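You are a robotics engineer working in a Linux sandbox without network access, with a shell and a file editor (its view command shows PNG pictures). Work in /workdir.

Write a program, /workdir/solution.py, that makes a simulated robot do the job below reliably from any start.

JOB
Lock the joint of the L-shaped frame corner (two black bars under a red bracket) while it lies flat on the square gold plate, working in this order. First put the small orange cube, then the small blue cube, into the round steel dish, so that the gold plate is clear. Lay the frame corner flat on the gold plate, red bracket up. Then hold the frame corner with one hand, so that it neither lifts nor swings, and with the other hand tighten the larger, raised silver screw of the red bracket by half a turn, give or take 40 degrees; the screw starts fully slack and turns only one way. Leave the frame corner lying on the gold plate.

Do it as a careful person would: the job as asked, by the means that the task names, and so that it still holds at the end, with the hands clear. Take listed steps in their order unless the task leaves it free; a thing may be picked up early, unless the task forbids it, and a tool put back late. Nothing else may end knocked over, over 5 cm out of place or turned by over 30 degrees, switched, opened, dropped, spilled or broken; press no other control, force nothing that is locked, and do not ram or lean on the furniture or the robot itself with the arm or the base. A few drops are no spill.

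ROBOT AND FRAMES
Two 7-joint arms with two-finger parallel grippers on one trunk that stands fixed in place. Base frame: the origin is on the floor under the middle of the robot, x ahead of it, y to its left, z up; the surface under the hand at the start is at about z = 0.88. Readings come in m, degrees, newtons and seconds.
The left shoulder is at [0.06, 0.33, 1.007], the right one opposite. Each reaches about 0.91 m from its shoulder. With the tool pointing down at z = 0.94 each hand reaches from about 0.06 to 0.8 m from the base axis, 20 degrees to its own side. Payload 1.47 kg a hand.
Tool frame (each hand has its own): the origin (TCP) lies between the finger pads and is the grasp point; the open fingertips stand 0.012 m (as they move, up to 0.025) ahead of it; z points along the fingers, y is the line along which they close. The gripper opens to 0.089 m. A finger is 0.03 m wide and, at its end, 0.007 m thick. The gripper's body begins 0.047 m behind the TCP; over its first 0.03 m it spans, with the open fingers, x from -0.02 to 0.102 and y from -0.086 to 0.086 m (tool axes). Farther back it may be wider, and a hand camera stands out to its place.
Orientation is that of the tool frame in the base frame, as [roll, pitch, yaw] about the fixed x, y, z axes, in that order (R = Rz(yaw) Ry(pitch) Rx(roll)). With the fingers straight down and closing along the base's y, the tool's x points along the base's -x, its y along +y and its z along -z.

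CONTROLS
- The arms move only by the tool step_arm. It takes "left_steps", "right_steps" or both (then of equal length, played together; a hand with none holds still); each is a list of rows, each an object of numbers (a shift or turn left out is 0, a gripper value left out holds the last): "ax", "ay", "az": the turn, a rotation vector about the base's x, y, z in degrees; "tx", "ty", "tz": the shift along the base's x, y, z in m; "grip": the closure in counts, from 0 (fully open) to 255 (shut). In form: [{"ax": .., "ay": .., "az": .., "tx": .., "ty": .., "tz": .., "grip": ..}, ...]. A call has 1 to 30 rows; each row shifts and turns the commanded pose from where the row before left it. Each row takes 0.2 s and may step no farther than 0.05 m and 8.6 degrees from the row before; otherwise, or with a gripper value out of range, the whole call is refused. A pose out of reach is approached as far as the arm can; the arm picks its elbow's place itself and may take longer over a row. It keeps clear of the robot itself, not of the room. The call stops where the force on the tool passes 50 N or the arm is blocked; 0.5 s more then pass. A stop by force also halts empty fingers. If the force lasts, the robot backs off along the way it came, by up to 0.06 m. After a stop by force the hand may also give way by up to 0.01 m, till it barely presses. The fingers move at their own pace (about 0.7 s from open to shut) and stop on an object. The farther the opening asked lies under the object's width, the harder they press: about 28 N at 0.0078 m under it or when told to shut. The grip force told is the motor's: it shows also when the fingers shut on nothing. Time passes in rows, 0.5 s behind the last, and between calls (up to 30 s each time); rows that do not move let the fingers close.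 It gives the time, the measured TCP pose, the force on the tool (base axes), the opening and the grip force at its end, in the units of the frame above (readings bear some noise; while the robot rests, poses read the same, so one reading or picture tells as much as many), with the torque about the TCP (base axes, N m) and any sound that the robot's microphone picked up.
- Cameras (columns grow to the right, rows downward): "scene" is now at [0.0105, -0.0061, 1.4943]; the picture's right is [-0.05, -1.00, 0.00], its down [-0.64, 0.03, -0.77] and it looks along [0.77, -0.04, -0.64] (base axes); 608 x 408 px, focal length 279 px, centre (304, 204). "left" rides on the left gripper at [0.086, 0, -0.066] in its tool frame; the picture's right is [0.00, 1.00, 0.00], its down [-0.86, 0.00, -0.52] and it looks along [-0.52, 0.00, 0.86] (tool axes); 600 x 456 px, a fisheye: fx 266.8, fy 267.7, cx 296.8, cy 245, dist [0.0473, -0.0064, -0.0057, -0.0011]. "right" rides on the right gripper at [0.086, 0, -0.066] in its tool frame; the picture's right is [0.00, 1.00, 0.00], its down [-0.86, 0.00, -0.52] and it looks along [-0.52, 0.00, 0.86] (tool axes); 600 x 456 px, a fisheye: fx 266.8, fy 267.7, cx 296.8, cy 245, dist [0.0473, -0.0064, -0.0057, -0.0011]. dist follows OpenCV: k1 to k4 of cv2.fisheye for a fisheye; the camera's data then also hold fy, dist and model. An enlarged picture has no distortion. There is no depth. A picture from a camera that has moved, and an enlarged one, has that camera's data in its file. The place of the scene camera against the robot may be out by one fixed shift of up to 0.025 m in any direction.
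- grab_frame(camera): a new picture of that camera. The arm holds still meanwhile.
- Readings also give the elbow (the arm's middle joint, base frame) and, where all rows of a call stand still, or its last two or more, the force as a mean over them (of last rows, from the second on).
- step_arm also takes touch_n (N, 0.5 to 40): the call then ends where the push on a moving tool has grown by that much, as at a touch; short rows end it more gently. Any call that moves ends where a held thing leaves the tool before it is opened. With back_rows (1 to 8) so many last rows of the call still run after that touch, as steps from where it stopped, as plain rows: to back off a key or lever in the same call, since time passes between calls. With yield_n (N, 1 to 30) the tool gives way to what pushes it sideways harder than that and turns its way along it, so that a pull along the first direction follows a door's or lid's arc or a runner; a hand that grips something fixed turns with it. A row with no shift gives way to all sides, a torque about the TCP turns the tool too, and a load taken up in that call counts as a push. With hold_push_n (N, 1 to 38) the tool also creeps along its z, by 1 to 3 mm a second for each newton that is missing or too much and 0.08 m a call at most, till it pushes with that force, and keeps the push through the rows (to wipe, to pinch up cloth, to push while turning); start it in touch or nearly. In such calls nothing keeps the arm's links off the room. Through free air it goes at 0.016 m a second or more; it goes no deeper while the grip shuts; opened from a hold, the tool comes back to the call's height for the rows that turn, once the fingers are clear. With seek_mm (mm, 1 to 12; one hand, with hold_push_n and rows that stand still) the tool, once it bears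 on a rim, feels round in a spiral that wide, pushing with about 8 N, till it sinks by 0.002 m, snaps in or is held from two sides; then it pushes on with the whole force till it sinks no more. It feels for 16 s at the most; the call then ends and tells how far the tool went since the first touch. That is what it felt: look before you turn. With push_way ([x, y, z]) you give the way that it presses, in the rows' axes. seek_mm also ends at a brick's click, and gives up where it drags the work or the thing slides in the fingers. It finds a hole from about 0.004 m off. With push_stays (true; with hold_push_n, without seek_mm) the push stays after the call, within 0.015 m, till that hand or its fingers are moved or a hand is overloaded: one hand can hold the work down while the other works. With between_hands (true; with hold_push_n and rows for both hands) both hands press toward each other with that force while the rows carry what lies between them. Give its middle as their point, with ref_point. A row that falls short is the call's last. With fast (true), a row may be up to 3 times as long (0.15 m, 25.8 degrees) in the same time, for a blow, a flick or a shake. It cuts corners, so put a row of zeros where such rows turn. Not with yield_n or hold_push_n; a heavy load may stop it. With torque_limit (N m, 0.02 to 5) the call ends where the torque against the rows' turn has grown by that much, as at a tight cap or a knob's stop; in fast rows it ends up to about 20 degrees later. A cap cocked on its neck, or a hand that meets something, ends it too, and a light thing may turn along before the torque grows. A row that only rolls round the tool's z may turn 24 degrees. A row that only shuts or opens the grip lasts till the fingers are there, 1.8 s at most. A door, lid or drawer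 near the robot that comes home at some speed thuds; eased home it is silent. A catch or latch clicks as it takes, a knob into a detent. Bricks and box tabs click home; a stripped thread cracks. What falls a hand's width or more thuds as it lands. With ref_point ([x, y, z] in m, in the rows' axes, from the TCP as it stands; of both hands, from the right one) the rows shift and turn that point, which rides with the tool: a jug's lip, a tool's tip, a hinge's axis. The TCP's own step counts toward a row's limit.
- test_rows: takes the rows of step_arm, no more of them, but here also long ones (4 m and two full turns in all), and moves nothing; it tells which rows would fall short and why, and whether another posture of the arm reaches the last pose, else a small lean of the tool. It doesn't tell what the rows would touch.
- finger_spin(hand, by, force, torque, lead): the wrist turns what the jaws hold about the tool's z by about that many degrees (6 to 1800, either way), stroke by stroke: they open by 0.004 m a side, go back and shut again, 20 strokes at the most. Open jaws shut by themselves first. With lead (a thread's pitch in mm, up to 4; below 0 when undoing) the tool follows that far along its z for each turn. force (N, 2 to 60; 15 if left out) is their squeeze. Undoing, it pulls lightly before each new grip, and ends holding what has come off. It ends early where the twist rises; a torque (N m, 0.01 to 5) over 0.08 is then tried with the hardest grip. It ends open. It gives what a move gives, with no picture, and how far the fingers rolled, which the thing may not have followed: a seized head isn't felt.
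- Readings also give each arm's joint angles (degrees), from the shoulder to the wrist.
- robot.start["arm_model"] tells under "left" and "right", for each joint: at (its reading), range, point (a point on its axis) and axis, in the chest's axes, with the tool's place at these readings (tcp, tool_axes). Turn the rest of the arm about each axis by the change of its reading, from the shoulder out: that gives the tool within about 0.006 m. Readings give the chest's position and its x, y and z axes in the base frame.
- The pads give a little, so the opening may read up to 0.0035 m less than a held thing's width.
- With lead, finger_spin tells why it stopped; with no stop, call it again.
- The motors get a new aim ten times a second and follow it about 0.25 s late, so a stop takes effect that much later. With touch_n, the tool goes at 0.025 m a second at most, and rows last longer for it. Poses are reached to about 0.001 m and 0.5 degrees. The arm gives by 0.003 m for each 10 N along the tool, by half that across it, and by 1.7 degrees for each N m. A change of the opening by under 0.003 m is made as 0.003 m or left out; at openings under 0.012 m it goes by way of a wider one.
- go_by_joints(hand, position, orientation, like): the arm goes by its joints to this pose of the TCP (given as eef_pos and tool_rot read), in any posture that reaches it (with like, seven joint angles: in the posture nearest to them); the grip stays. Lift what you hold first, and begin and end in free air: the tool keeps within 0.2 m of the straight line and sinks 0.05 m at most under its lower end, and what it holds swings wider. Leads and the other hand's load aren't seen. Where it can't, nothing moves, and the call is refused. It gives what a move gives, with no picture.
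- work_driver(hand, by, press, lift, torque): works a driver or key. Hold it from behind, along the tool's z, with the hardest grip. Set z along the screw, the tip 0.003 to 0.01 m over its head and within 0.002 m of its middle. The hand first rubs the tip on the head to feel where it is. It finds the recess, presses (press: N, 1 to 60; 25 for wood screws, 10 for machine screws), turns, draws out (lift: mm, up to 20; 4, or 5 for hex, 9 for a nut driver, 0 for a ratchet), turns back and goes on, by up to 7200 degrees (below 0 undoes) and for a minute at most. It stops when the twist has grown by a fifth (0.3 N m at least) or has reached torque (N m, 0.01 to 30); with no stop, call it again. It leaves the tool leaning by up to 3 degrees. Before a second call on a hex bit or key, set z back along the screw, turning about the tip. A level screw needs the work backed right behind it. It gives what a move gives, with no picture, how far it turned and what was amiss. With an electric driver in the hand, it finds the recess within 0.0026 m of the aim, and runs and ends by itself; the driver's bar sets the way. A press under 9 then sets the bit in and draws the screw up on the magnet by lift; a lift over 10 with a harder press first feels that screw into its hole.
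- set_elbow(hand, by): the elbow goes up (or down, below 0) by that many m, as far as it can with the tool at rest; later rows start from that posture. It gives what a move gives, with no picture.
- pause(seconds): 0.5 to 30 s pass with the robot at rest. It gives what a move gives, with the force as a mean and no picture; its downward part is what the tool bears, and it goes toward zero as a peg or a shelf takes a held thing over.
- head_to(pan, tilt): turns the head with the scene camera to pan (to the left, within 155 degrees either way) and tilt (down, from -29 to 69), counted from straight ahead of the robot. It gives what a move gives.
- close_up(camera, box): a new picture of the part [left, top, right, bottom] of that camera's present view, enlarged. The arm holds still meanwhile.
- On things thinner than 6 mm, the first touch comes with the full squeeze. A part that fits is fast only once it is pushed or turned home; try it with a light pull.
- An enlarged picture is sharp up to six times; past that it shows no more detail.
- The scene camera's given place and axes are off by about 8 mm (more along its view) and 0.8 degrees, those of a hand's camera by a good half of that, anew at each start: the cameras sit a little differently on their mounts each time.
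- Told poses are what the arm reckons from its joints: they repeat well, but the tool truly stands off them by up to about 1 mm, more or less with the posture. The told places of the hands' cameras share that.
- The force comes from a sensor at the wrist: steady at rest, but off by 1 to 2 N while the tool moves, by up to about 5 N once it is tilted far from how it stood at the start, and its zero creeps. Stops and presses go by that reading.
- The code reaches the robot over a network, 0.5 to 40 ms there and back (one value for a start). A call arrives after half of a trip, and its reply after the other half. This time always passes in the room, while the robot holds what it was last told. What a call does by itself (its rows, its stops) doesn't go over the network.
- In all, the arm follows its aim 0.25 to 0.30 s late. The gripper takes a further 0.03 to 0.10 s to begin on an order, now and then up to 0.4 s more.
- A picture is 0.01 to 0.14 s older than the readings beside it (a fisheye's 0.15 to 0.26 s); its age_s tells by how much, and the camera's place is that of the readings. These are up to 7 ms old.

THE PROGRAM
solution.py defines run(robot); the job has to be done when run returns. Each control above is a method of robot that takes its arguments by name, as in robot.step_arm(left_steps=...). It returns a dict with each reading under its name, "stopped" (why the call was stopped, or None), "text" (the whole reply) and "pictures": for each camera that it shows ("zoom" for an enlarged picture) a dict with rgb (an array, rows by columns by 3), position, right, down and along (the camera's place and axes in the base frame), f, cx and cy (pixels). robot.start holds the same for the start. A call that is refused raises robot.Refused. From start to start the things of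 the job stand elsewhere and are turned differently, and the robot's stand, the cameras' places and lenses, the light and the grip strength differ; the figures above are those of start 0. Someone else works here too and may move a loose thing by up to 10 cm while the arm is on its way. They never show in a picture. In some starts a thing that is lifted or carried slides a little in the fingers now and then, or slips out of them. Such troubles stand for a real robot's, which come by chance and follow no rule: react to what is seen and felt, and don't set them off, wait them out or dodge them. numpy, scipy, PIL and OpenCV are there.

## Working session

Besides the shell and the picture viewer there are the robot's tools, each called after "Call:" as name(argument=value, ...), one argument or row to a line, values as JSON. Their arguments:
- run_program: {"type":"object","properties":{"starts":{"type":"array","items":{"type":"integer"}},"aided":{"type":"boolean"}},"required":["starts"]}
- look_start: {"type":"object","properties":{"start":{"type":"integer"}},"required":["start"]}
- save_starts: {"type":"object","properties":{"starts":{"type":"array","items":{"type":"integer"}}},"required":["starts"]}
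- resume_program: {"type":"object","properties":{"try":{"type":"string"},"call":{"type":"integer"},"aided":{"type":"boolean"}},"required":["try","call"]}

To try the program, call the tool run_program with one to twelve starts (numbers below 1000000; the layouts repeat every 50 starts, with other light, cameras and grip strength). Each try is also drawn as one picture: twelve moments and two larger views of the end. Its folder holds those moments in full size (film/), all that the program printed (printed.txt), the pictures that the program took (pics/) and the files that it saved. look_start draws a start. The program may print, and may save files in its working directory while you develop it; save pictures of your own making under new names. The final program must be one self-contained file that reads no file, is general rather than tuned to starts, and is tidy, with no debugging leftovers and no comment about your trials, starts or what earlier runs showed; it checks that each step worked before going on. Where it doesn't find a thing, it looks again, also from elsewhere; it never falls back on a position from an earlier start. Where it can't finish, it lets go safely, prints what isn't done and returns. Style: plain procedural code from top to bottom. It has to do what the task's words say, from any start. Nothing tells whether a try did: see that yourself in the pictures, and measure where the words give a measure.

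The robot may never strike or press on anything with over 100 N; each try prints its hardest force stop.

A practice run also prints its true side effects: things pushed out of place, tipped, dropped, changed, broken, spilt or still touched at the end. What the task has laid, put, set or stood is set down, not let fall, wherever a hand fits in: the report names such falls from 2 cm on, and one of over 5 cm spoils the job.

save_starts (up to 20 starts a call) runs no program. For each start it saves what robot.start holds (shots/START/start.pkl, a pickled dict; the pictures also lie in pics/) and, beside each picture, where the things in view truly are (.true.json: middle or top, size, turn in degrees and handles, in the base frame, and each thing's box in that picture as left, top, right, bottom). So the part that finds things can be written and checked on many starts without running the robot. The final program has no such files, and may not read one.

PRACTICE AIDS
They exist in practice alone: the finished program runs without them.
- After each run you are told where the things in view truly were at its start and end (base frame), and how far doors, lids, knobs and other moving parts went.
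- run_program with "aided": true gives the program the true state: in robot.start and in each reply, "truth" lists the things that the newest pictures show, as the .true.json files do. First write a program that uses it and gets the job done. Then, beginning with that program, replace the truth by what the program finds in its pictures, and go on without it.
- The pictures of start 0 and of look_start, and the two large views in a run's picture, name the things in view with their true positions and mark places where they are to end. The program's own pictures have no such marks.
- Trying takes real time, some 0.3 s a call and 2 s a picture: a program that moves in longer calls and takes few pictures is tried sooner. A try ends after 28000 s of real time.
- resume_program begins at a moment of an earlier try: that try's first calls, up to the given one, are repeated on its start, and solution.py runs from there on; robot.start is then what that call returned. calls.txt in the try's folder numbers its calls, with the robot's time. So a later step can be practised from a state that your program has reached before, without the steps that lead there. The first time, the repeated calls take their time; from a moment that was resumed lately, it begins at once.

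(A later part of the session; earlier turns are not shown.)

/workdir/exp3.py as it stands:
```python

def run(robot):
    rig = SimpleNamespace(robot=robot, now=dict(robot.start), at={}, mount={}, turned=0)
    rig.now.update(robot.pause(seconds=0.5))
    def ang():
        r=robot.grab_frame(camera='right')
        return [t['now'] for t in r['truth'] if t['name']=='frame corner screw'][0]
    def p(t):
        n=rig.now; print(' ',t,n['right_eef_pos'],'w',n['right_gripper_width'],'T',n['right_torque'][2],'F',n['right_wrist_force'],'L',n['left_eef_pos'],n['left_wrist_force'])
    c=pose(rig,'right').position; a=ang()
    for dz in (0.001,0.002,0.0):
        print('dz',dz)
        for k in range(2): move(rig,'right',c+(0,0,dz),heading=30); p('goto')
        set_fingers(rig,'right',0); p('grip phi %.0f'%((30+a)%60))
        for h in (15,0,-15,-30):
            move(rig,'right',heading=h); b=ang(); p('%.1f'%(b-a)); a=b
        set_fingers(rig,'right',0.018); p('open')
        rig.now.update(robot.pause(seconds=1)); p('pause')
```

```bash
cd /workdir && ls && wc -l main.py harness.py exp3.py && cat main.py
```

```text
cam.py
chk.py
devlib.py
exp.py
exp2.py
exp3.py
harness.py
lay.py
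main.py
mont.py
pics
refit.py
runs
shots
solution.py
start0
summ.py
ts.py
tv.py
  762 main.py
   89 harness.py
   18 exp3.py
  869 total
"""Clear the gold plate, lay the frame corner on it and tighten the raised screw by half a turn.

Lengths are in m and angles in degrees, all in the base frame.
A thing's place is [x, y, yaw]. The frame corner's origin is its outer corner; its x runs along
the long bar and its y along the short one.
A hand's pose is a position, a heading (where its camera side points) and a lean (how far its
body tips toward the camera side).
"""
from types import SimpleNamespace

import cv2
import numpy as np
from scipy.ndimage import map_coordinates
from scipy.optimize import least_squares, minimize
from scipy.spatial.transform import Rotation

# The bench and the things
TABLE = 0.88
WORK_MIDDLE, WORK_REACH = np.array([0.5, 0.0]), np.array([0.34, 0.5])
PLATE_SIDE, PLATE_THICK = 0.121, 0.001
CUBE_SIDE = 0.02
DISH_RADIUS, DISH_FLOOR, DISH_RIM = 0.074, 0.0135, 0.042
BAR_SIDE, BRACKET_TOP = 0.015, 0.019
FRAME_MIDDLE, FRAME_SWEEP = (0.06, 0.039), 0.115
CARRY_SPOT, HOLD_SPOT, SCREW_SPOT = (0.073, 0.0075), (0.104, 0.0075), (0.038, 0.0075)
SCREW_RADIUS, SCREW_TOP, HEX_RADIUS = 0.00425, TABLE + PLATE_THICK + 0.025, 0.0023
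HALF_TURN = 180

SQUARE = np.array([(-0.5, -0.5), (0.5, -0.5), (0.5, 0.5), (-0.5, 0.5)])
CIRCLE = np.array([(np.cos(a), np.sin(a)) for a in np.radians(range(0, 360, 10))])
HEXAGON = CIRCLE[::6]
BRACKET = np.array([(0, 0), (0.05, 0), (0.05, 0.015), (0.015, 0.05), (0, 0.05)])
BARS = [SQUARE * (0.07, 0.015) + (0.085, 0.0075), SQUARE * (0.015, 0.028) + (0.0075, 0.064)]

ORANGE, BLUE, DISH, PLATE, FRAME = 'orange cube', 'blue cube', 'steel dish', 'gold plate', 'frame corner'
# For each thing: the outline of its coloured top face, that face's height, how far the colour
# runs down the sides, the yaws to try, and the outlines of its black parts.
SHAPES = {
    ORANGE: (SQUARE * CUBE_SIDE, CUBE_SIDE, CUBE_SIDE, range(0, 90, 30), []),
    BLUE: (SQUARE * CUBE_SIDE, CUBE_SIDE, CUBE_SIDE, range(0, 90, 30), []),
    DISH: (CIRCLE * DISH_RADIUS, DISH_RIM, 0, [0], []),
    PLATE: (SQUARE * PLATE_SIDE, PLATE_THICK, 0, range(0, 90, 6), []),
    FRAME: (BRACKET, BRACKET_TOP, 0.004, range(0, 360, 6), BARS),
}

# The robot
HOLDER, TURNER = 'left', 'right'
SIDE = {'left': 1, 'right': -1}
OTHER = {'left': 'right', 'right': 'left'}
FULL_OPEN, FINGER_REACH, FINGER_WIDTH = 0.0888, 0.0255, 0.03
WRIST_LENGTH, SHORTEST_ARM, LONGEST_ARM = 0.247, 0.25, 0.705
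MOUNT_SPREAD = np.array([0.004, 0.004, 0.004, 0.008, 0.008, 0.008])

# The way of working
TRAVEL_Z, CUBE_CARRY, FRAME_CARRY = TABLE + 0.12, TABLE + DISH_RIM + 0.007, TABLE + 0.018
TIP_CLEARANCE, TOUCH_FORCE = 0.0025, 3
FAR_VIEW, NEAR_VIEW = (0.03, 0, 0.14), (0.005, 0, 0.095)  # where a thing is put in the tool's frame
HOLD_HEADING, HOLD_LEAN = -180, 35
SCREW_OPENING, STROKE, STROKE_PLAY = 0.018, 45, 6
ASIDE = np.array([0.04, -0.15])  # the turning hand comes and goes this way, clear of the holding one
TRIES = 6


class Stuck(Exception):
    """The job cannot go on."""


# ---------------------------------------------------------------- geometry

def wrap(angle, period=360):
    return (angle + period / 2) % period - period / 2


def unit(angle):
    return np.array([np.cos(np.radians(angle)), np.sin(np.radians(angle))])


def bearing(way):
    return np.degrees(np.arctan2(way[1], way[0]))


def distance(a, b):
    return np.hypot(a[0] - b[0], a[1] - b[1])


def placed(points, place):
    """Where points of a thing's own frame lie when the thing is at this place."""
    return np.asarray(points) @ np.array([unit(place[2]), unit(place[2] + 90)]) + place[:2]


def at_height(points, z):
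    points = np.asarray(points)[..., :2]
    return np.concatenate([points, np.full(points.shape[:-1] + (1,), z)], axis=-1)


def middle(name, place):
    return placed(FRAME_MIDDLE, place) if name == FRAME else place[:2]


def shoulder(hand):
    return np.array([0.06, 0.33 * SIDE[hand], 1.007])


def outward(hand, point):
    """The heading that points from the hand's shoulder to a point."""
    return bearing(point[:2] - shoulder(hand)[:2])


def nearer_hand(point):
    return 'left' if point[1] > -0.02 else 'right'


def tool_rotation(heading, lean):
    return Rotation.from_euler('xyz', [180, lean, heading], degrees=True)


def pinch_position(point, floor, heading, lean):
    """The TCP's position with the fingertips at this point, their lower edge just over the floor."""
    height = floor + TIP_CLEARANCE + FINGER_WIDTH / 2 * abs(np.sin(np.radians(lean)))
    return at_height(point, height) - tool_rotation(heading, lean).apply([0, 0, FINGER_REACH])


def strain(hand, point, heading, lean):
    """How far the arm is from being able to come down on a point from travel height; 0 if it can."""
    wrist = at_height(point, TRAVEL_Z) - tool_rotation(heading, lean).apply([0, 0, WRIST_LENGTH + FINGER_REACH])
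    span = wrist + (0, 0, FINGER_REACH) - shoulder(hand)
    return max(0, np.linalg.norm(span) - LONGEST_ARM, SHORTEST_ARM - np.linalg.norm(span - (0, 0, 0.09)))


def easy_lean(hand, point, heading, leans):
    return min(leans, key=lambda lean: strain(hand, point, heading, lean))


def in_dish(rig, point):
    return DISH in rig.at and distance(point, rig.at[DISH]) < DISH_RADIUS - 0.008


def floor_under(rig, name):
    """The height of what the thing stood on when it was last seen."""
    if name in (DISH, PLATE) or name not in rig.at:
        return TABLE
    point = middle(name, rig.at[name])
    if name != FRAME and in_dish(rig, point):
        return TABLE + DISH_FLOOR
    if PLATE in rig.at and distance(point, rig.at[PLATE]) < PLATE_SIDE:
        return TABLE + PLATE_THICK
    return TABLE


# ---------------------------------------------------------------- pictures

def mounted(picture, mount):
    """The camera's position and axes, with the told ones corrected by a small shift and turn."""
    axes = np.array([picture['right'], picture['down'], picture['along']])
    return picture['position'] + mount[:3] @ axes, Rotation.from_rotvec(mount[3:]).as_matrix() @ axes


def take_picture(rig, camera, box=None):
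    rig.now.update(rig.robot.pause(seconds=0.5))
    if box is None:
        picture = dict(rig.robot.grab_frame(camera=camera)['pictures'][camera])
    else:
        picture = dict(rig.robot.close_up(camera=camera, box=box)['pictures']['zoom'])
    picture['eye'], picture['axes'] = mounted(picture, rig.mount.get(camera, np.zeros(6)))
    return picture


def project(picture, points):
    """Columns and rows of points. Those behind the camera or the gripper's body fall outside."""
    x, y, z = np.moveaxis((points - picture['eye']) @ picture['axes'].T, -1, 0)
    hidden = z < 0.01
    if picture.get('model') == 'fisheye':
        radius = np.hypot(x, y) + 1e-9
        angle = np.arctan2(radius, z)
        scale = angle * np.polyval([*picture['dist'][::-1], 1], angle ** 2) / radius
        hidden |= (angle > 1.05) | (y > 0.6 * z)
    else:
        scale = 1 / np.maximum(z, 0.01)
    columns = picture['cx'] + picture['f'] * scale * x
    rows = picture['cy'] + picture.get('fy', picture['f']) * scale * y
    return np.where(hidden, -9.0, columns), rows


def sample(picture, layer, points):
    """The values of a one-channel image at points of the room; 0 where they are out of view."""
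    columns, rows = project(picture, points)
    return map_coordinates(layer, [rows, columns], order=1)


def grid(centre, reach, step, z):
    """Points on a level plane round a centre; x runs down the rows and y along the columns."""
    xs, ys = (c + np.arange(-r, r, step) for c, r in zip(centre[:2], np.broadcast_to(reach, 2)))
    return at_height(np.stack(np.meshgrid(xs, ys, indexing='ij'), axis=-1), z)


def ramp(value, low, high):
    return np.clip((value - low) / (high - low), 0, 1)


def colour_layers(picture, name, near):
    """How much each pixel has the thing's colour, and how black it is, judged against the wood."""
    logs = np.log(cv2.GaussianBlur(picture['rgb'].astype(np.float32), (0, 0), 0.7) + 10)
    points = grid(near, 0.2, 0.005, TABLE)
    wood = np.stack([sample(picture, logs[..., k], points).ravel() for k in range(3)], axis=-1)
    wood = wood[wood[:, 1] > np.percentile(wood[:, 1], 95) - 0.6]
    logs = logs - np.median(wood, axis=0)
    red, yellow = logs[..., 0] - logs[..., 1], logs[..., 1] - logs[..., 2]
    black = ramp(logs.max(axis=-1), -0.8, -1.3)
    if name == ORANGE:
        colour = np.minimum(ramp(red, 0.15, 0.4), ramp(yellow, -0.1, 0.15))
    elif name == BLUE:
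        colour = np.minimum(ramp(red, -0.15, -0.35), ramp(yellow, -0.25, -0.5))
    elif name == FRAME:
        colour = np.minimum(ramp(red, 0.2, 0.9), ramp(yellow, 0.3, 0.1))
    elif name == PLATE:
        colour = np.minimum(ramp(yellow, 0.04, 0.24), ramp(red, 0.4, 0.25))
    else:
        colour = np.minimum(ramp(red + yellow, -0.03, -0.2), 1 - black)
    return colour, black


def stencil(polygons, yaw, step, border):
    """A kernel that gives the mean over the polygons less the mean over a border round them."""
    half = int((max(np.hypot(*polygon.T).max() for polygon in polygons) + border) / step) + 1
    inside = np.zeros((2 * half + 1, 2 * half + 1), np.uint8)
    for polygon in polygons:
        corners = placed(polygon, [0, 0, yaw])[:, ::-1] / step + half
        cv2.fillConvexPoly(inside, np.round(corners).astype(np.int32), 1)
    around = cv2.dilate(inside, np.ones((3, 3), np.uint8), iterations=int(border / step)) - inside
    return (inside / inside.sum() - around / around.sum()).astype(np.float32)


def edge_steps(picture, layer, polygon, z, gap):
    """At even steps along an anticlockwise outline: the layer just inside it less that just outside."""
    sides = np.roll(polygon, -1, axis=0) - polygon
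    lengths = np.hypot(*sides.T) + 1e-9
    ends = np.cumsum(lengths)
    along = (np.arange(180) + 0.5) / 180 * ends[-1]
    side = np.searchsorted(ends, along)
    way = sides[side] / lengths[side, None]
    points = polygon[side] + way * (along - ends[side] + lengths[side])[:, None]
    across = gap * way[:, ::-1] * (1, -1)
    inside, outside = sample(picture, layer, at_height([points - across, points + across], z))
    return inside - outside


def silhouette(picture, name, place, top):
    """The outline of a thing's coloured faces as the camera sees it, drawn at the top face's height."""
    outline, _, depth, _, _ = SHAPES[name]
    upper, eye = placed(outline, place), picture['eye']
    lower = eye[:2] + (upper - eye[:2]) * (eye[2] - top) / (eye[2] - top + depth)
    corners = np.vstack([upper, lower])
    return corners[cv2.convexHull(corners.astype(np.float32), returnPoints=False).ravel()]


def climb(score, start, steps):
    """The nearest maximum of a score, and its value there."""
    simplex = np.vstack([np.zeros(len(steps)), np.eye(len(steps))])
    result = minimize(lambda v: -score(start + v * steps), simplex[0], method='Nelder-Mead',
                      options={'initial_simplex': simplex, 'xatol': 0.02, 'fatol': 1e-3})
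    return start + result.x * steps, -result.fun


def find(picture, name, near, reach, floor):
    """The thing's place within reach of a point, by its colour and outline; None if it is not seen."""
    outline, height, depth, yaws, bars = SHAPES[name]
    top, step = floor + height, 0.002
    colour, black = colour_layers(picture, name, near)
    points = grid(near, reach, step, top)
    colour_map, black_map = sample(picture, colour, points), sample(picture, black, points)
    guesses = []
    for yaw in yaws:
        match = cv2.filter2D(colour_map, -1, stencil([outline], yaw, step, 0.016))
        if bars:
            match = 0.7 * match + 0.3 * cv2.filter2D(black_map, -1, stencil(bars, yaw, step, 0.008))
        peak = np.unravel_index(np.argmax(match), match.shape)
        guesses.append((match[peak], np.array([*points[peak][:2], yaw])))
    guesses.sort(key=lambda guess: -guess[0])
    channels = np.moveaxis(picture['rgb'], -1, 0).astype(np.float32)

    def contrast(place):
        return edge_steps(picture, colour, silhouette(picture, name, place, top), top, 0.004).mean()

    def sharpness(place):
        outlines = placed(outline, place), silhouette(picture, name, place, top)
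        steps = [[edge_steps(picture, channel, o, top, 0.0008) for o in outlines] for channel in channels]
        return np.sqrt(np.linalg.norm(steps, axis=0)).mean()

    fits = [climb(contrast, place, np.array([0.004, 0.004, 8])) for _, place in guesses[:3]]
    place, quality = max(fits, key=lambda fit: fit[1])
    if depth:
        place = climb(sharpness, place, np.array([0.001, 0.001, 3]))[0]
    find.last = guesses[0][0], quality, place
    return place if guesses[0][0] > 0.3 and quality > 0.3 else None


def find_screw(picture, near, reach):
    """The middle of the screw's silver head and the yaw of its dark hexagon; None if it is not seen."""
    step, head, recess = 0.0002, CIRCLE * SCREW_RADIUS, HEXAGON * HEX_RADIUS
    silver = np.log(cv2.GaussianBlur(picture['rgb'].min(axis=-1).astype(np.float32), (0, 0), 1.5) + 10)
    points = grid(near, reach + 0.006, step, SCREW_TOP)
    silver_map = sample(picture, silver, points)
    match = np.minimum(cv2.filter2D(silver_map, -1, stencil([head], 0, step, 0.001)),
                       -cv2.filter2D(silver_map, -1, stencil([recess], 0, step, 0.0012)))
    match[np.linalg.norm(points[..., :2] - near[:2], axis=-1) > reach] = -np.inf
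    centre = points[np.unravel_index(np.argmax(match), match.shape)][:2]

    def fit(place):
        outer = edge_steps(picture, silver, placed(head, place), SCREW_TOP, step)
        inner = edge_steps(picture, silver, placed(recess, place), SCREW_TOP, 0.6 * step)
        return np.tanh(outer / 0.4).mean() + np.tanh(-inner / 0.4).mean()

    fits = [climb(fit, np.array([*centre, yaw]), np.array([2 * step, 2 * step, 8])) for yaw in (0, 20, 40)]
    place, quality = max(fits, key=lambda fit: fit[1])
    find_screw.last = match.max(), quality, quality - fit(place + (0, 0, 30)), place
    return place if quality > 0.8 else None


# ---------------------------------------------------------------- moving

def pose(rig, hand):
    """The hand's measured pose. The last joint tells which way the heading is wound."""
    position, angles = np.array(rig.now[hand + '_eef_pos']), rig.now[hand + '_tool_rot']
    wound = outward(hand, position) + SIDE[hand] * rig.now[hand + '_joint angles'][6]
    return SimpleNamespace(position=position, heading=wound + wrap(angles[2] - wound), lean=angles[1],
                           rotation=Rotation.from_euler('xyz', angles, degrees=True))


def closure(width):
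    return int(np.clip(255 * (1 - width / FULL_OPEN), 0, 255))


def move(rig, hand, position=None, heading=None, lean=None, width=None, step=0.035, **guard):
    """Go straight to a pose; what is left out stays. False if the hand is stopped or falls short."""
< truncated lines 359-439 >
..., picture, name):
    """Update a thing's place from a picture. False if it is not seen near where it was."""
    place = find(picture, name, middle(name, rig.at[name]), 0.14, floor_under(rig, name))
    if place is not None:
        rig.at[name] = place
    return place is not None


def top_point(rig, name):
    outline, height = SHAPES[name][:2]
    return at_height(placed(outline.mean(axis=0), rig.at[name]), floor_under(rig, name) + height)


def look(rig, hand, name, heading, lean, view):
    """A picture from the hand's camera, taken with the thing at this point of the tool's frame."""
    travel(rig, hand, top_point(rig, name) - tool_rotation(heading, lean).apply(view), heading, lean)
    return take_picture(rig, hand)


def locate(rig, hand, name):
    """Find a thing from right above it. Where it is not seen, look from other sides, then survey anew."""
    for side in (0, 50, 100, None, 0, 50, 100):
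        if side is None:
            del rig.at[name]
            survey(rig)
            continue
        park(rig, OTHER[hand])
        for _ in range(3):
            expected = top_point(rig, name)
            # The plate glares unless it is seen from the robot's side.
            heading = (-180 * SIDE[hand] if name == PLATE else outward(hand, expected)) + side * SIDE[hand]
            lean = easy_lean(hand, expected, heading, (0, -20, 15))
            if not see(rig, look(rig, hand, name, heading, lean, FAR_VIEW), name):
                break
            if distance(expected, top_point(rig, name)) < 0.05:
                return
    raise Stuck('cannot find the ' + name)


def agreeing_mount(mount, sightings):
    """The camera mount that brings sightings of one point together, that point, and the worst miss."""
    def hits(trial):
        points = []
        for picture, point in sightings:
            eye, axes = mounted(picture, trial)
            ray = picture['axes'] @ (point - picture['eye']) @ axes
            points.append(eye[:2] + ray[:2] * (point[2] - eye[2]) / ray[2])
        return np.array(points)

    def misses(trial):
        points = hits(trial)
        return (points - points.mean(axis=0)).ravel()

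    fitted = least_squares(lambda m: np.r_[misses(m) / 0.0005, (m - mount) / MOUNT_SPREAD], mount, x_scale=0.001).x
    return fitted, hits(fitted).mean(axis=0), np.abs(misses(fitted)).max()


def gauge_camera(rig, hand):
    """Find how the hand's camera really sits, from views of the orange cube from several sides."""
    views = [(0, (0.03, 0, 0.2)), (-90, NEAR_VIEW), (90, NEAR_VIEW), (90, (0.09, 0, 0.1))]
    for _ in range(3):
        locate(rig, hand, ORANGE)
        sightings = []
        for side, view in views:
            heading = outward(hand, rig.at[ORANGE]) + side * SIDE[hand]
            picture = look(rig, hand, ORANGE, heading, 0, view)
            if see(rig, picture, ORANGE):
                sightings.append((picture, top_point(rig, ORANGE)))
        if len(sightings) == len(views):
            mount, _, miss = agreeing_mount(np.zeros(6), sightings)
            if miss < 0.002:
                rig.mount[hand] = mount
                return
    raise Stuck(f'the views from the {hand} hand do not agree')


def find_things(rig):
    rig.robot.head_to(pan=0, tilt=50)
    survey(rig)
    for hand in SIDE:
        gauge_camera(rig, hand)


# ---------------------------------------------------------------- handling

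def grip_size(name):
    return BAR_SIDE if name == FRAME else CUBE_SIDE


def take_hold(rig, hand, name, spot, heading, lean):
    """Look closely, go down and shut the fingers on a spot of the thing. True if they hold it."""
    expected = placed(spot, rig.at[name])
    if not see(rig, look(rig, hand, name, heading, min(lean, 0), NEAR_VIEW), name):
        return False
    point = placed(spot, rig.at[name])
    if distance(point, expected) > 0.01:
        return False
    heading += wrap(rig.at[name][2] - heading, 90)
    position = pinch_position(point, floor_under(rig, name), heading, lean)
    above = at_height(position, TRAVEL_Z)
    if move(rig, hand, above, heading, lean, grip_size(name) + 0.025) and feel_down(rig, hand, position):
        set_fingers(rig, hand, 0)
        if holds(rig, hand, grip_size(name)):
            return True
    let_go(rig, hand)
    return False


def carry(rig, hand, name, point, floor, heading):
    """Bring the held spot over a point, the thing's underside at this height. True if it is still held there."""
    old = pose(rig, hand)
    arrived = move(rig, hand, pinch_position(point, floor, heading, old.lean), heading, step=0.02)
    new = pose(rig, hand)
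    shifted = [*new.position[:2], new.heading - old.heading]
    rig.at[name] = np.array([*placed(rig.at[name][:2] - old.position[:2], shifted), rig.at[name][2] + shifted[2]])
    return arrived and holds(rig, hand, grip_size(name))


def lower(rig, hand):
    """Lower what the hand holds until it stands on something; gives the height of that."""
    start = pose(rig, hand)
    on_table = pinch_position(start.position, TABLE, start.heading, start.lean)[2]
    if gripping(rig, hand) and rig.now[hand + '_gripper_width'] > 0.004:
        feel_down(rig, hand, at_height(start.position, on_table - 0.008), 0.002)
    return TABLE + pose(rig, hand).position[2] - on_table


# ---------------------------------------------------------------- the cubes

def cube_heading(rig, hand, name):
    """A heading square to the cube that keeps both fingers clear of its neighbours."""
    place, ahead = rig.at[name], outward(hand, rig.at[name])
    corners = np.vstack([placed(polygon, rig.at[other]) for other in SHAPES if other not in (name, PLATE)
                         for polygon in (SHAPES[other][0], *SHAPES[other][4])])

    def room(heading):
        fingers = placed([(0, 0.028), (0, -0.028)], [*place[:2], heading])
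        return min(0.035, np.linalg.norm(corners[:, None] - fingers, axis=-1).min())

    nearest = wrap(place[2] - ahead, 90)
    return max((ahead + nearest, ahead + nearest - np.copysign(90, nearest)), key=room)


def set_in_dish(rig, hand, name):
    """Take the held cube over the dish, look, and stand it on a free spot. False if that fails."""
    other, lean = BLUE if name == ORANGE else ORANGE, pose(rig, hand).lean
    for _ in range(3):
        expected, heading = rig.at[DISH][:2], outward(hand, rig.at[DISH])
        if not carry(rig, hand, name, expected - 0.04 * unit(heading), CUBE_CARRY, heading):
            return False
        picture = take_picture(rig, hand)
        if not see(rig, picture, DISH):
            return False
        if distance(rig.at[DISH], expected) > 0.02:
            continue
        see(rig, picture, other)
        spots = [rig.at[DISH][:2] + 0.025 * unit(heading + side) for side in (0, 180, 90, -90)]
        spot = max(spots, key=lambda s: min(0.045, distance(s, rig.at[other])) - strain(hand, s, heading, lean))
        if not carry(rig, hand, name, spot, CUBE_CARRY, heading):
            return False
        if lower(rig, hand) < TABLE + DISH_FLOOR + 0.012:
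            return True
        move(rig, hand, pinch_position(spot, CUBE_CARRY, heading, lean))
    return False


def put_in_dish(rig, name):
    for attempt in range(TRIES + 1):
        hand = nearer_hand(rig.at[DISH])
        locate(rig, hand, DISH)
        locate(rig, hand, name)
        if in_dish(rig, rig.at[name]):
            return
        ahead, heading = outward(hand, rig.at[DISH]), cube_heading(rig, hand, name)
        lean = easy_lean(hand, rig.at[DISH][:2] + 0.03 * unit(ahead), ahead, (-20, -30, -40))
        if attempt == TRIES or not take_hold(rig, hand, name, (0, 0), heading, lean):
            continue
        source, heading = rig.at[name][:2], pose(rig, hand).heading
        if not (carry(rig, hand, name, source, CUBE_CARRY, heading) and set_in_dish(rig, hand, name)):
            if holds(rig, hand, CUBE_SIDE):
                carry(rig, hand, name, source, CUBE_CARRY, heading)
            lower(rig, hand)
        let_go(rig, hand)
    raise Stuck(f'the {name} is not in the dish')


# ---------------------------------------------------------------- the frame corner

def goal_place(rig):
    """The frame corner's place in the middle of the plate, with its long bar toward the robot."""
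    yaw = 180 + np.clip(wrap(rig.at[PLATE][2], 90), -10, 10)
    return np.array([*(rig.at[PLATE][:2] - placed(FRAME_MIDDLE, [0, 0, yaw])), yaw])


def on_plate(rig, slack):
    return distance(middle(FRAME, rig.at[FRAME]), rig.at[PLATE]) < slack


def carry_to_plate(rig, hand):
    """Carry the held frame corner low over the bench and round the dish, and turn it where it has room."""
    goal, heading = goal_place(rig), pose(rig, hand).heading
    source, target = placed(CARRY_SPOT, rig.at[FRAME]), placed(CARRY_SPOT, goal)
    ahead = outward(hand, target)
    last_heading = ahead + wrap(heading + goal[2] - rig.at[FRAME][2] - ahead)
    way = [(source, heading)]
    for share in (1 / 3, 2 / 3, 1):
        from_dish = source + share * (target - source) - rig.at[DISH][:2]
        from_dish *= max(1, (DISH_RADIUS + FRAME_SWEEP) / np.hypot(*from_dish))
        way.append((rig.at[DISH][:2] + from_dish, heading))
    way += [(way[-1][0], last_heading), (target, last_heading)]
    for point, heading in way:
        if not carry(rig, hand, FRAME, point, FRAME_CARRY, heading):
            return


def lay_frame(rig, slack=0.008):
    for attempt in range(TRIES + 1):
        locate(rig, HOLDER, PLATE)
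        hand = nearer_hand(middle(FRAME, rig.at[FRAME]))
        locate(rig, hand, FRAME)
        place = rig.at[FRAME]
        if on_plate(rig, slack) and abs(wrap(place[2] - goal_place(rig)[2])) < 8:
            return
        point = placed(CARRY_SPOT, place)
        ahead = outward(hand, point)
        heading = ahead + wrap(place[2] + 180 - ahead)
        if abs(heading - ahead) > 125:
            heading = ahead + wrap(place[2] - ahead)
        lean = easy_lean(hand, point, heading, (-15, 0, -30))
        if attempt < TRIES and take_hold(rig, hand, FRAME, CARRY_SPOT, heading, lean):
            carry_to_plate(rig, hand)
            lower(rig, hand)
            let_go(rig, hand)
    raise Stuck('the frame corner does not lie in the middle of the plate')


# ---------------------------------------------------------------- the screw

def look_at_screw(rig, near, reach):
    """An enlarged picture of what lies between the turning hand's fingertips, and the screw's place in it."""
    lens = rig.robot.start['pictures'][TURNER]
    column, row = int(lens['cx']), int(lens['cy'] + 0.21 * lens['f'])
    picture = take_picture(rig, TURNER, [column - 50, row - 50, column + 50, row + 50])
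    return picture, find_screw(picture, near, reach)


def reach_screw(rig):
    """Put the open fingertips on both sides of the screw's head. Gives the screw's place, or None."""
    expected, hover = placed(SCREW_SPOT, rig.at[FRAME]), SCREW_TOP + FINGER_REACH + 0.008
    if not (travel(rig, TURNER, at_height(expected + ASIDE, TRAVEL_Z), 0, 0)
            and move(rig, TURNER, at_height(expected, TRAVEL_Z), width=0.03)
            and feel_down(rig, TURNER, at_height(expected, hover))):
        return None
    sightings = []
    for heading in (-40, 40, 0):
        move(rig, TURNER, heading=heading)
        picture, screw = look_at_screw(rig, expected, 0.008)
        if screw is None:
            return None
        sightings.append((picture, at_height(screw, SCREW_TOP)))
    mount, centre, miss = agreeing_mount(rig.mount[TURNER], sightings)
    if miss > 0.001:
        return None
    rig.mount[TURNER] = mount
    on_bracket = TABLE + PLATE_THICK + BRACKET_TOP + FINGER_REACH
    move(rig, TURNER, at_height(centre, hover), width=SCREW_OPENING)
    feel_down(rig, TURNER, at_height(centre, on_bracket - 0.007), 0.001)
    touched = pose(rig, TURNER).position[2]
    if abs(touched - on_bracket) > 0.003:
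        return None
    move(rig, TURNER, at_height(centre, touched + 0.001))
    return look_at_screw(rig, centre, 0.004)[1]


def tight(rig):
    return rig.turned > HALF_TURN - STROKE_PLAY


def turn_screw(rig, screw):
    """Turn clockwise in strokes shorter than the hexagon's 60 degrees, reading off how far each has got."""
    height = pose(rig, TURNER).position[2]
    for _ in range(2 * TRIES):
        sweep = min(STROKE, HALF_TURN - rig.turned + STROKE_PLAY)
        if tight(rig) or not move(rig, TURNER, at_height(screw, height), sweep / 2):
            return
        set_fingers(rig, TURNER, 0)
        if not (holds(rig, TURNER, 2 * SCREW_RADIUS) and holds(rig, HOLDER, BAR_SIDE)):
            return
        move(rig, TURNER, heading=-sweep / 2)
        sweep = sweep / 2 - pose(rig, TURNER).heading
        set_fingers(rig, TURNER, SCREW_OPENING)
        seen = look_at_screw(rig, screw, 0.004)[1]
        if seen is None:
            rig.turned += max(0, sweep - STROKE_PLAY)
            return
        rig.turned += sweep / 2 + wrap(screw[2] - seen[2] - sweep / 2, 60)
        screw = seen


def tighten_screw(rig):
    for _ in range(TRIES):
        park(rig, TURNER)
        heading = HOLD_HEADING + wrap(rig.at[FRAME][2] - HOLD_HEADING)
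        if take_hold(rig, HOLDER, FRAME, HOLD_SPOT, heading, HOLD_LEAN):
            move(rig, HOLDER, pose(rig, HOLDER).position - (0, 0, 0.001))
            screw = reach_screw(rig)
            if screw is not None:
                turn_screw(rig, screw)
            let_go(rig, TURNER)
            move(rig, TURNER, at_height(rig.at[FRAME][:2] + ASIDE, TRAVEL_Z), 0)
            park(rig, TURNER)
            let_go(rig, HOLDER)
        if tight(rig):
            return
        lay_frame(rig)
    raise Stuck(f'the screw has turned by {rig.turned:.0f} degrees only')


# ---------------------------------------------------------------- the job

def check_result(rig):
    """Look at everything once more, and put right what has left its place."""
    lay_frame(rig, slack=0.02)
    put_in_dish(rig, ORANGE)
    put_in_dish(rig, BLUE)


def run(robot):
    rig = SimpleNamespace(robot=robot, now=dict(robot.start), at={}, mount={}, turned=0)
    steps = [
        ('find the things', lambda: find_things(rig)),
        ('put the orange cube into the dish', lambda: put_in_dish(rig, ORANGE)),
        ('put the blue cube into the dish', lambda: put_in_dish(rig, BLUE)),
        ('lay the frame corner on the plate', lambda: lay_frame(rig)),
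        ('tighten the screw', lambda: tighten_screw(rig)),
        ('check the result', lambda: check_result(rig)),
    ]
    try:
        while steps:
            steps[0][1]()
            steps.pop(0)
        print(f'Done: the screw is tightened by {rig.turned:.0f} degrees.')
    except (Stuck, robot.Refused) as trouble:
        print(f'Stopped: {trouble}. Not done:', '; '.join(what for what, _ in steps))
    for hand in (TURNER, HOLDER):
        lower(rig, hand)
        let_go(rig, hand)
        park(rig, hand)
```

```bash
cd /workdir && cat harness.py && echo ------- && cat exp3.py && ls runs
```

```text
# ======== development harness (not part of the final program)
import pickle as _pk
np.set_printoptions(precision=4, suppress=True, linewidth=200)
_N = {ORANGE: 'orange test cube', BLUE: 'blue test cube', DISH: 'steel parts dish', PLATE: 'gold build plate', FRAME: 'frame corner'}
_S = SimpleNamespace(call=0, truth={}, pic=None, rec=[], seen={})


class _Proxy:
    def __init__(self, robot):
        self._r = robot
        self.start = robot.start
        self.Refused = robot.Refused

    def __getattr__(self, name):
        def call(**kw):
            _S.call += 1
            r = getattr(self._r, name)(**kw)
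            if r.get('pictures'):
                _S.pic = '%03d_%s' % (_S.call, list(r['pictures'])[0])
                _S.truth = {t['name']: t for t in r.get('truth', []) if 'centre' in t}
            if r.get('stopped') and 'as much as was asked' not in r['stopped']:
                print(_S.call, '!! STOP', r['stopped'][:160])
            for line in r['text'].split('\n'):
                if 'out of reach' in line or 'sound' in line or 'heard' in line:
                    print(_S.call, '!!', line[:200])
            return r
        return call


def _wrap(name, after):
    inner = globals()[name]
    def outer(*a, **k):
        out = inner(*a, **k)
        after(out, *a, **k)
        return out
    globals()[name] = outer
    return outer


_find, _find_screw = find, find_screw


def _after_find(out, picture, name, near, reach, floor):
    m, c, pl = find.last
    t = _S.truth.get(_N[name]); e = ''
    if t:
        e = 'err %s yaw %.1f' % (np.round((middle(name, pl) - t['centre'][:2]) * 1000, 1), 0 if name == DISH else wrap(pl[2] - t['yaw'], 360 if name == FRAME else 90))
        if t.get('tilt'): e += ' TILT %s' % t['tilt']
    print(' ', _S.pic, name, 'OK ' if out is not None else 'NONE', 'm %.2f c %.2f' % (m, c), np.round(middle(name, pl), 4), '%.1f' % pl[2], e)
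    _S.rec.append(dict(pic=_S.pic, name=name, near=np.array(near), reach=reach, floor=floor, eye=picture['eye'], axes=picture['axes'], truth=t, out=out))


def _after_screw(out, picture, near, reach):
    m, q, d, pl = find_screw.last
    t = _S.truth.get('frame corner screw'); e = ''
    if t: e = 'err %s true %.1f' % (np.round((pl[:2] - t['centre'][:2]) * 1000, 1), t['now'])
    print(' ', _S.pic, 'screw', 'OK ' if out is not None else 'NONE', 'm %.2f q %.2f d %.2f' % (m, q, d), np.round(pl, 4), e, 'turned %.1f' % _S.rig.turned)
    _S.rec.append(dict(pic=_S.pic, name='screw', near=np.array(near), reach=reach, eye=picture['eye'], axes=picture['axes'], truth=t, out=out))


def _brief(tag):
    def after(out, rig, hand, *a, **k):
        n = rig.now
        print(_S.call, tag, hand, [x for x in a if isinstance(x, str)], '->', out, n[hand + '_eef_pos'], 'h %.0f l %.0f' % (pose(rig, hand).heading, pose(rig, hand).lean), 'w', n[hand + '_gripper_width'], n[hand + '_grasp_force'], 'F', n[hand + '_wrist_force'], 'T', n[hand + '_torque'], 'elb %.2f' % n[hand + '_elbow'][2])
    return after


def _after_aim(out, rig, hand): _S.rig = rig
def _after_carry(out, rig, hand, *a):
    if not out: _brief('!! carry')(out, rig, hand, *a)
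def _after_fingers(out, rig, hand, width):
    if width in (0, SCREW_OPENING) and hand == TURNER and gripping(rig, HOLDER):
        n = rig.now
        print(_S.call, 'fingers', n[hand + '_eef_pos'], n[hand + '_gripper_width'], n[hand + '_grasp_force'], 'F', n[hand + '_wrist_force'], 'holder', n['left_gripper_width'], n['left_wrist_force'], n['left_torque'])


_wrap('find', _after_find); _wrap('find_screw', _after_screw); _wrap('pose', _after_aim)
_wrap('agreeing_mount', lambda out, *a: print('  mount', np.round(out[0] * 1000, 1), out[1], 'miss %.2f' % (out[2] * 1000)))
_wrap('take_hold', _brief('take_hold')); _wrap('lower', _brief('lower')); _wrap('carry', _after_carry); _wrap('set_fingers', _after_fingers)
_run = run


def run(robot):
    try:
        _run(_Proxy(robot))
    finally:
        _pk.dump(_S.rec, open('rec.pkl', 'wb'))
-------

def run(robot):
    rig = SimpleNamespace(robot=robot, now=dict(robot.start), at={}, mount={}, turned=0)
    rig.now.update(robot.pause(seconds=0.5))
    def ang():
        r=robot.grab_frame(camera='right')
        return [t['now'] for t in r['truth'] if t['name']=='frame corner screw'][0]
    def p(t):
        n=rig.now; print(' ',t,n['right_eef_pos'],'w',n['right_gripper_width'],'T',n['right_torque'][2],'F',n['right_wrist_force'],'L',n['left_eef_pos'],n['left_wrist_force'])
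    c=pose(rig,'right').position; a=ang()
    for dz in (0.001,0.002,0.0):
        print('dz',dz)
        for k in range(2): move(rig,'right',c+(0,0,dz),heading=30); p('goto')
        set_fingers(rig,'right',0); p('grip phi %.0f'%((30+a)%60))
        for h in (15,0,-15,-30):
            move(rig,'right',heading=h); b=ang(); p('%.1f'%(b-a)); a=b
        set_fingers(rig,'right',0.018); p('open')
        rig.now.update(robot.pause(seconds=1)); p('pause')
002_start0
003_start0
004_start0
005_start0
005_start1
005_start4
006_start0
007_start0
008_start0
009_start0
010_start0
011_start0
011_start2
011_start7
012_start7
013_start7
014_start7
015_start7
016_start7
```

```bash
cd /workdir && sed -n 296,400p main.py
```

```text
def find_screw(picture, near, reach):
    """The middle of the screw's silver head and the yaw of its dark hexagon; None if it is not seen."""
    step, head, recess = 0.0002, CIRCLE * SCREW_RADIUS, HEXAGON * HEX_RADIUS
    silver = np.log(cv2.GaussianBlur(picture['rgb'].min(axis=-1).astype(np.float32), (0, 0), 1.5) + 10)
    points = grid(near, reach + 0.006, step, SCREW_TOP)
    silver_map = sample(picture, silver, points)
    match = np.minimum(cv2.filter2D(silver_map, -1, stencil([head], 0, step, 0.001)),
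                       -cv2.filter2D(silver_map, -1, stencil([recess], 0, step, 0.0012)))
    match[np.linalg.norm(points[..., :2] - near[:2], axis=-1) > reach] = -np.inf
    centre = points[np.unravel_index(np.argmax(match), match.shape)][:2]

    def fit(place):
        outer = edge_steps(picture, silver, placed(head, place), SCREW_TOP, step)
        inner = edge_steps(picture, silver, placed(recess, place), SCREW_TOP, 0.6 * step)
        return np.tanh(outer / 0.4).mean() + np.tanh(-inner / 0.4).mean()

    fits = [climb(fit, np.array([*centre, yaw]), np.array([2 * step, 2 * step, 8])) for yaw in (0, 20, 40)]
    place, quality = max(fits, key=lambda fit: fit[1])
    find_screw.last = match.max(), quality, quality - fit(place + (0, 0, 30)), place
    return place if quality > 0.8 else None


# ---------------------------------------------------------------- moving

def pose(rig, hand):
    """The hand's measured pose. The last joint tells which way the heading is wound."""
    position, angles = np.array(rig.now[hand + '_eef_pos']), rig.now[hand + '_tool_rot']
    wound = outward(hand, position) + SIDE[hand] * rig.now[hand + '_joint angles'][6]
    return SimpleNamespace(position=position, heading=wound + wrap(angles[2] - wound), lean=angles[1],
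                           rotation=Rotation.from_euler('xyz', angles, degrees=True))


def closure(width):
    return int(np.clip(255 * (1 - width / FULL_OPEN), 0, 255))


def move(rig, hand, position=None, heading=None, lean=None, width=None, step=0.035, **guard):
    """Go straight to a pose; what is left out stays. False if the hand is stopped or falls short."""
    start = pose(rig, hand)
    shift = np.zeros(3) if position is None else position - start.position
    turn = 0 if heading is None else heading - start.heading
    tilt = 0 if lean is None else lean - start.lean
    count = 1 + int(max(np.linalg.norm(shift) / step, np.hypot(turn, tilt) / 7))
    rows, last = [], start.rotation
    for share in np.arange(1, count + 1) / count:
        rotation = tool_rotation(start.heading + share * turn, start.lean + share * tilt)
        twist = (rotation * last.inv()).as_rotvec(degrees=True)
        rows.append(dict(zip(('tx', 'ty', 'tz', 'ax', 'ay', 'az'), np.r_[shift / count, twist].tolist())))
        last = rotation
    if width is not None:
        rows[0]['grip'] = closure(width)
    for first in range(0, count, 30):
        rig.now.update(rig.robot.step_arm(**{hand + '_steps': rows[first:first + 30]}, **guard))
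        if rig.now['stopped'] or 'out of reach' in rig.now['text']:
            return False
    return np.linalg.norm(pose(rig, hand).position - start.position - shift) < 0.005


def rise(rig, hand):
    position = pose(rig, hand).position
    if position[2] < TRAVEL_Z - 0.005:
        move(rig, hand, at_height(position, TRAVEL_Z), step=0.02)


def travel(rig, hand, position, heading, lean):
    """Go to a pose with open fingers, staying above everything on the bench."""
    rise(rig, hand)
    return move(rig, hand, at_height(position, max(position[2], TRAVEL_Z)), heading, lean, FULL_OPEN)


def park(rig, hand):
    position = np.array([0.28, 0.4 * SIDE[hand], 1.15])
    if distance(pose(rig, hand).position, position) > 0.01:
        travel(rig, hand, position, 0, 0)


def feel_down(rig, hand, position, step=0.003):
    """Go down slowly. False if something is touched on the way."""
    return move(rig, hand, position, step=step, touch_n=TOUCH_FORCE)


def set_fingers(rig, hand, width):
    rig.now.update(rig.robot.step_arm(**{hand + '_steps': [{'grip': closure(width)}]}))


def gripping(rig, hand):
    return rig.now[hand + '_grasp_force'] > 8


def holds(rig, hand, size):
    return gripping(rig, hand) and abs(rig.now[hand + '_gripper_width'] - size) < 0.0035


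def let_go(rig, hand):
    if gripping(rig, hand):
        set_fingers(rig, hand, rig.now[hand + '_gripper_width'] + 0.014)
    rise(rig, hand)


# ---------------------------------------------------------------- looking

def survey(rig):
    """Find the things not yet known: with the head's camera, then with each hand's from high up."""
    for camera in ('scene', 'left', 'right'):
```

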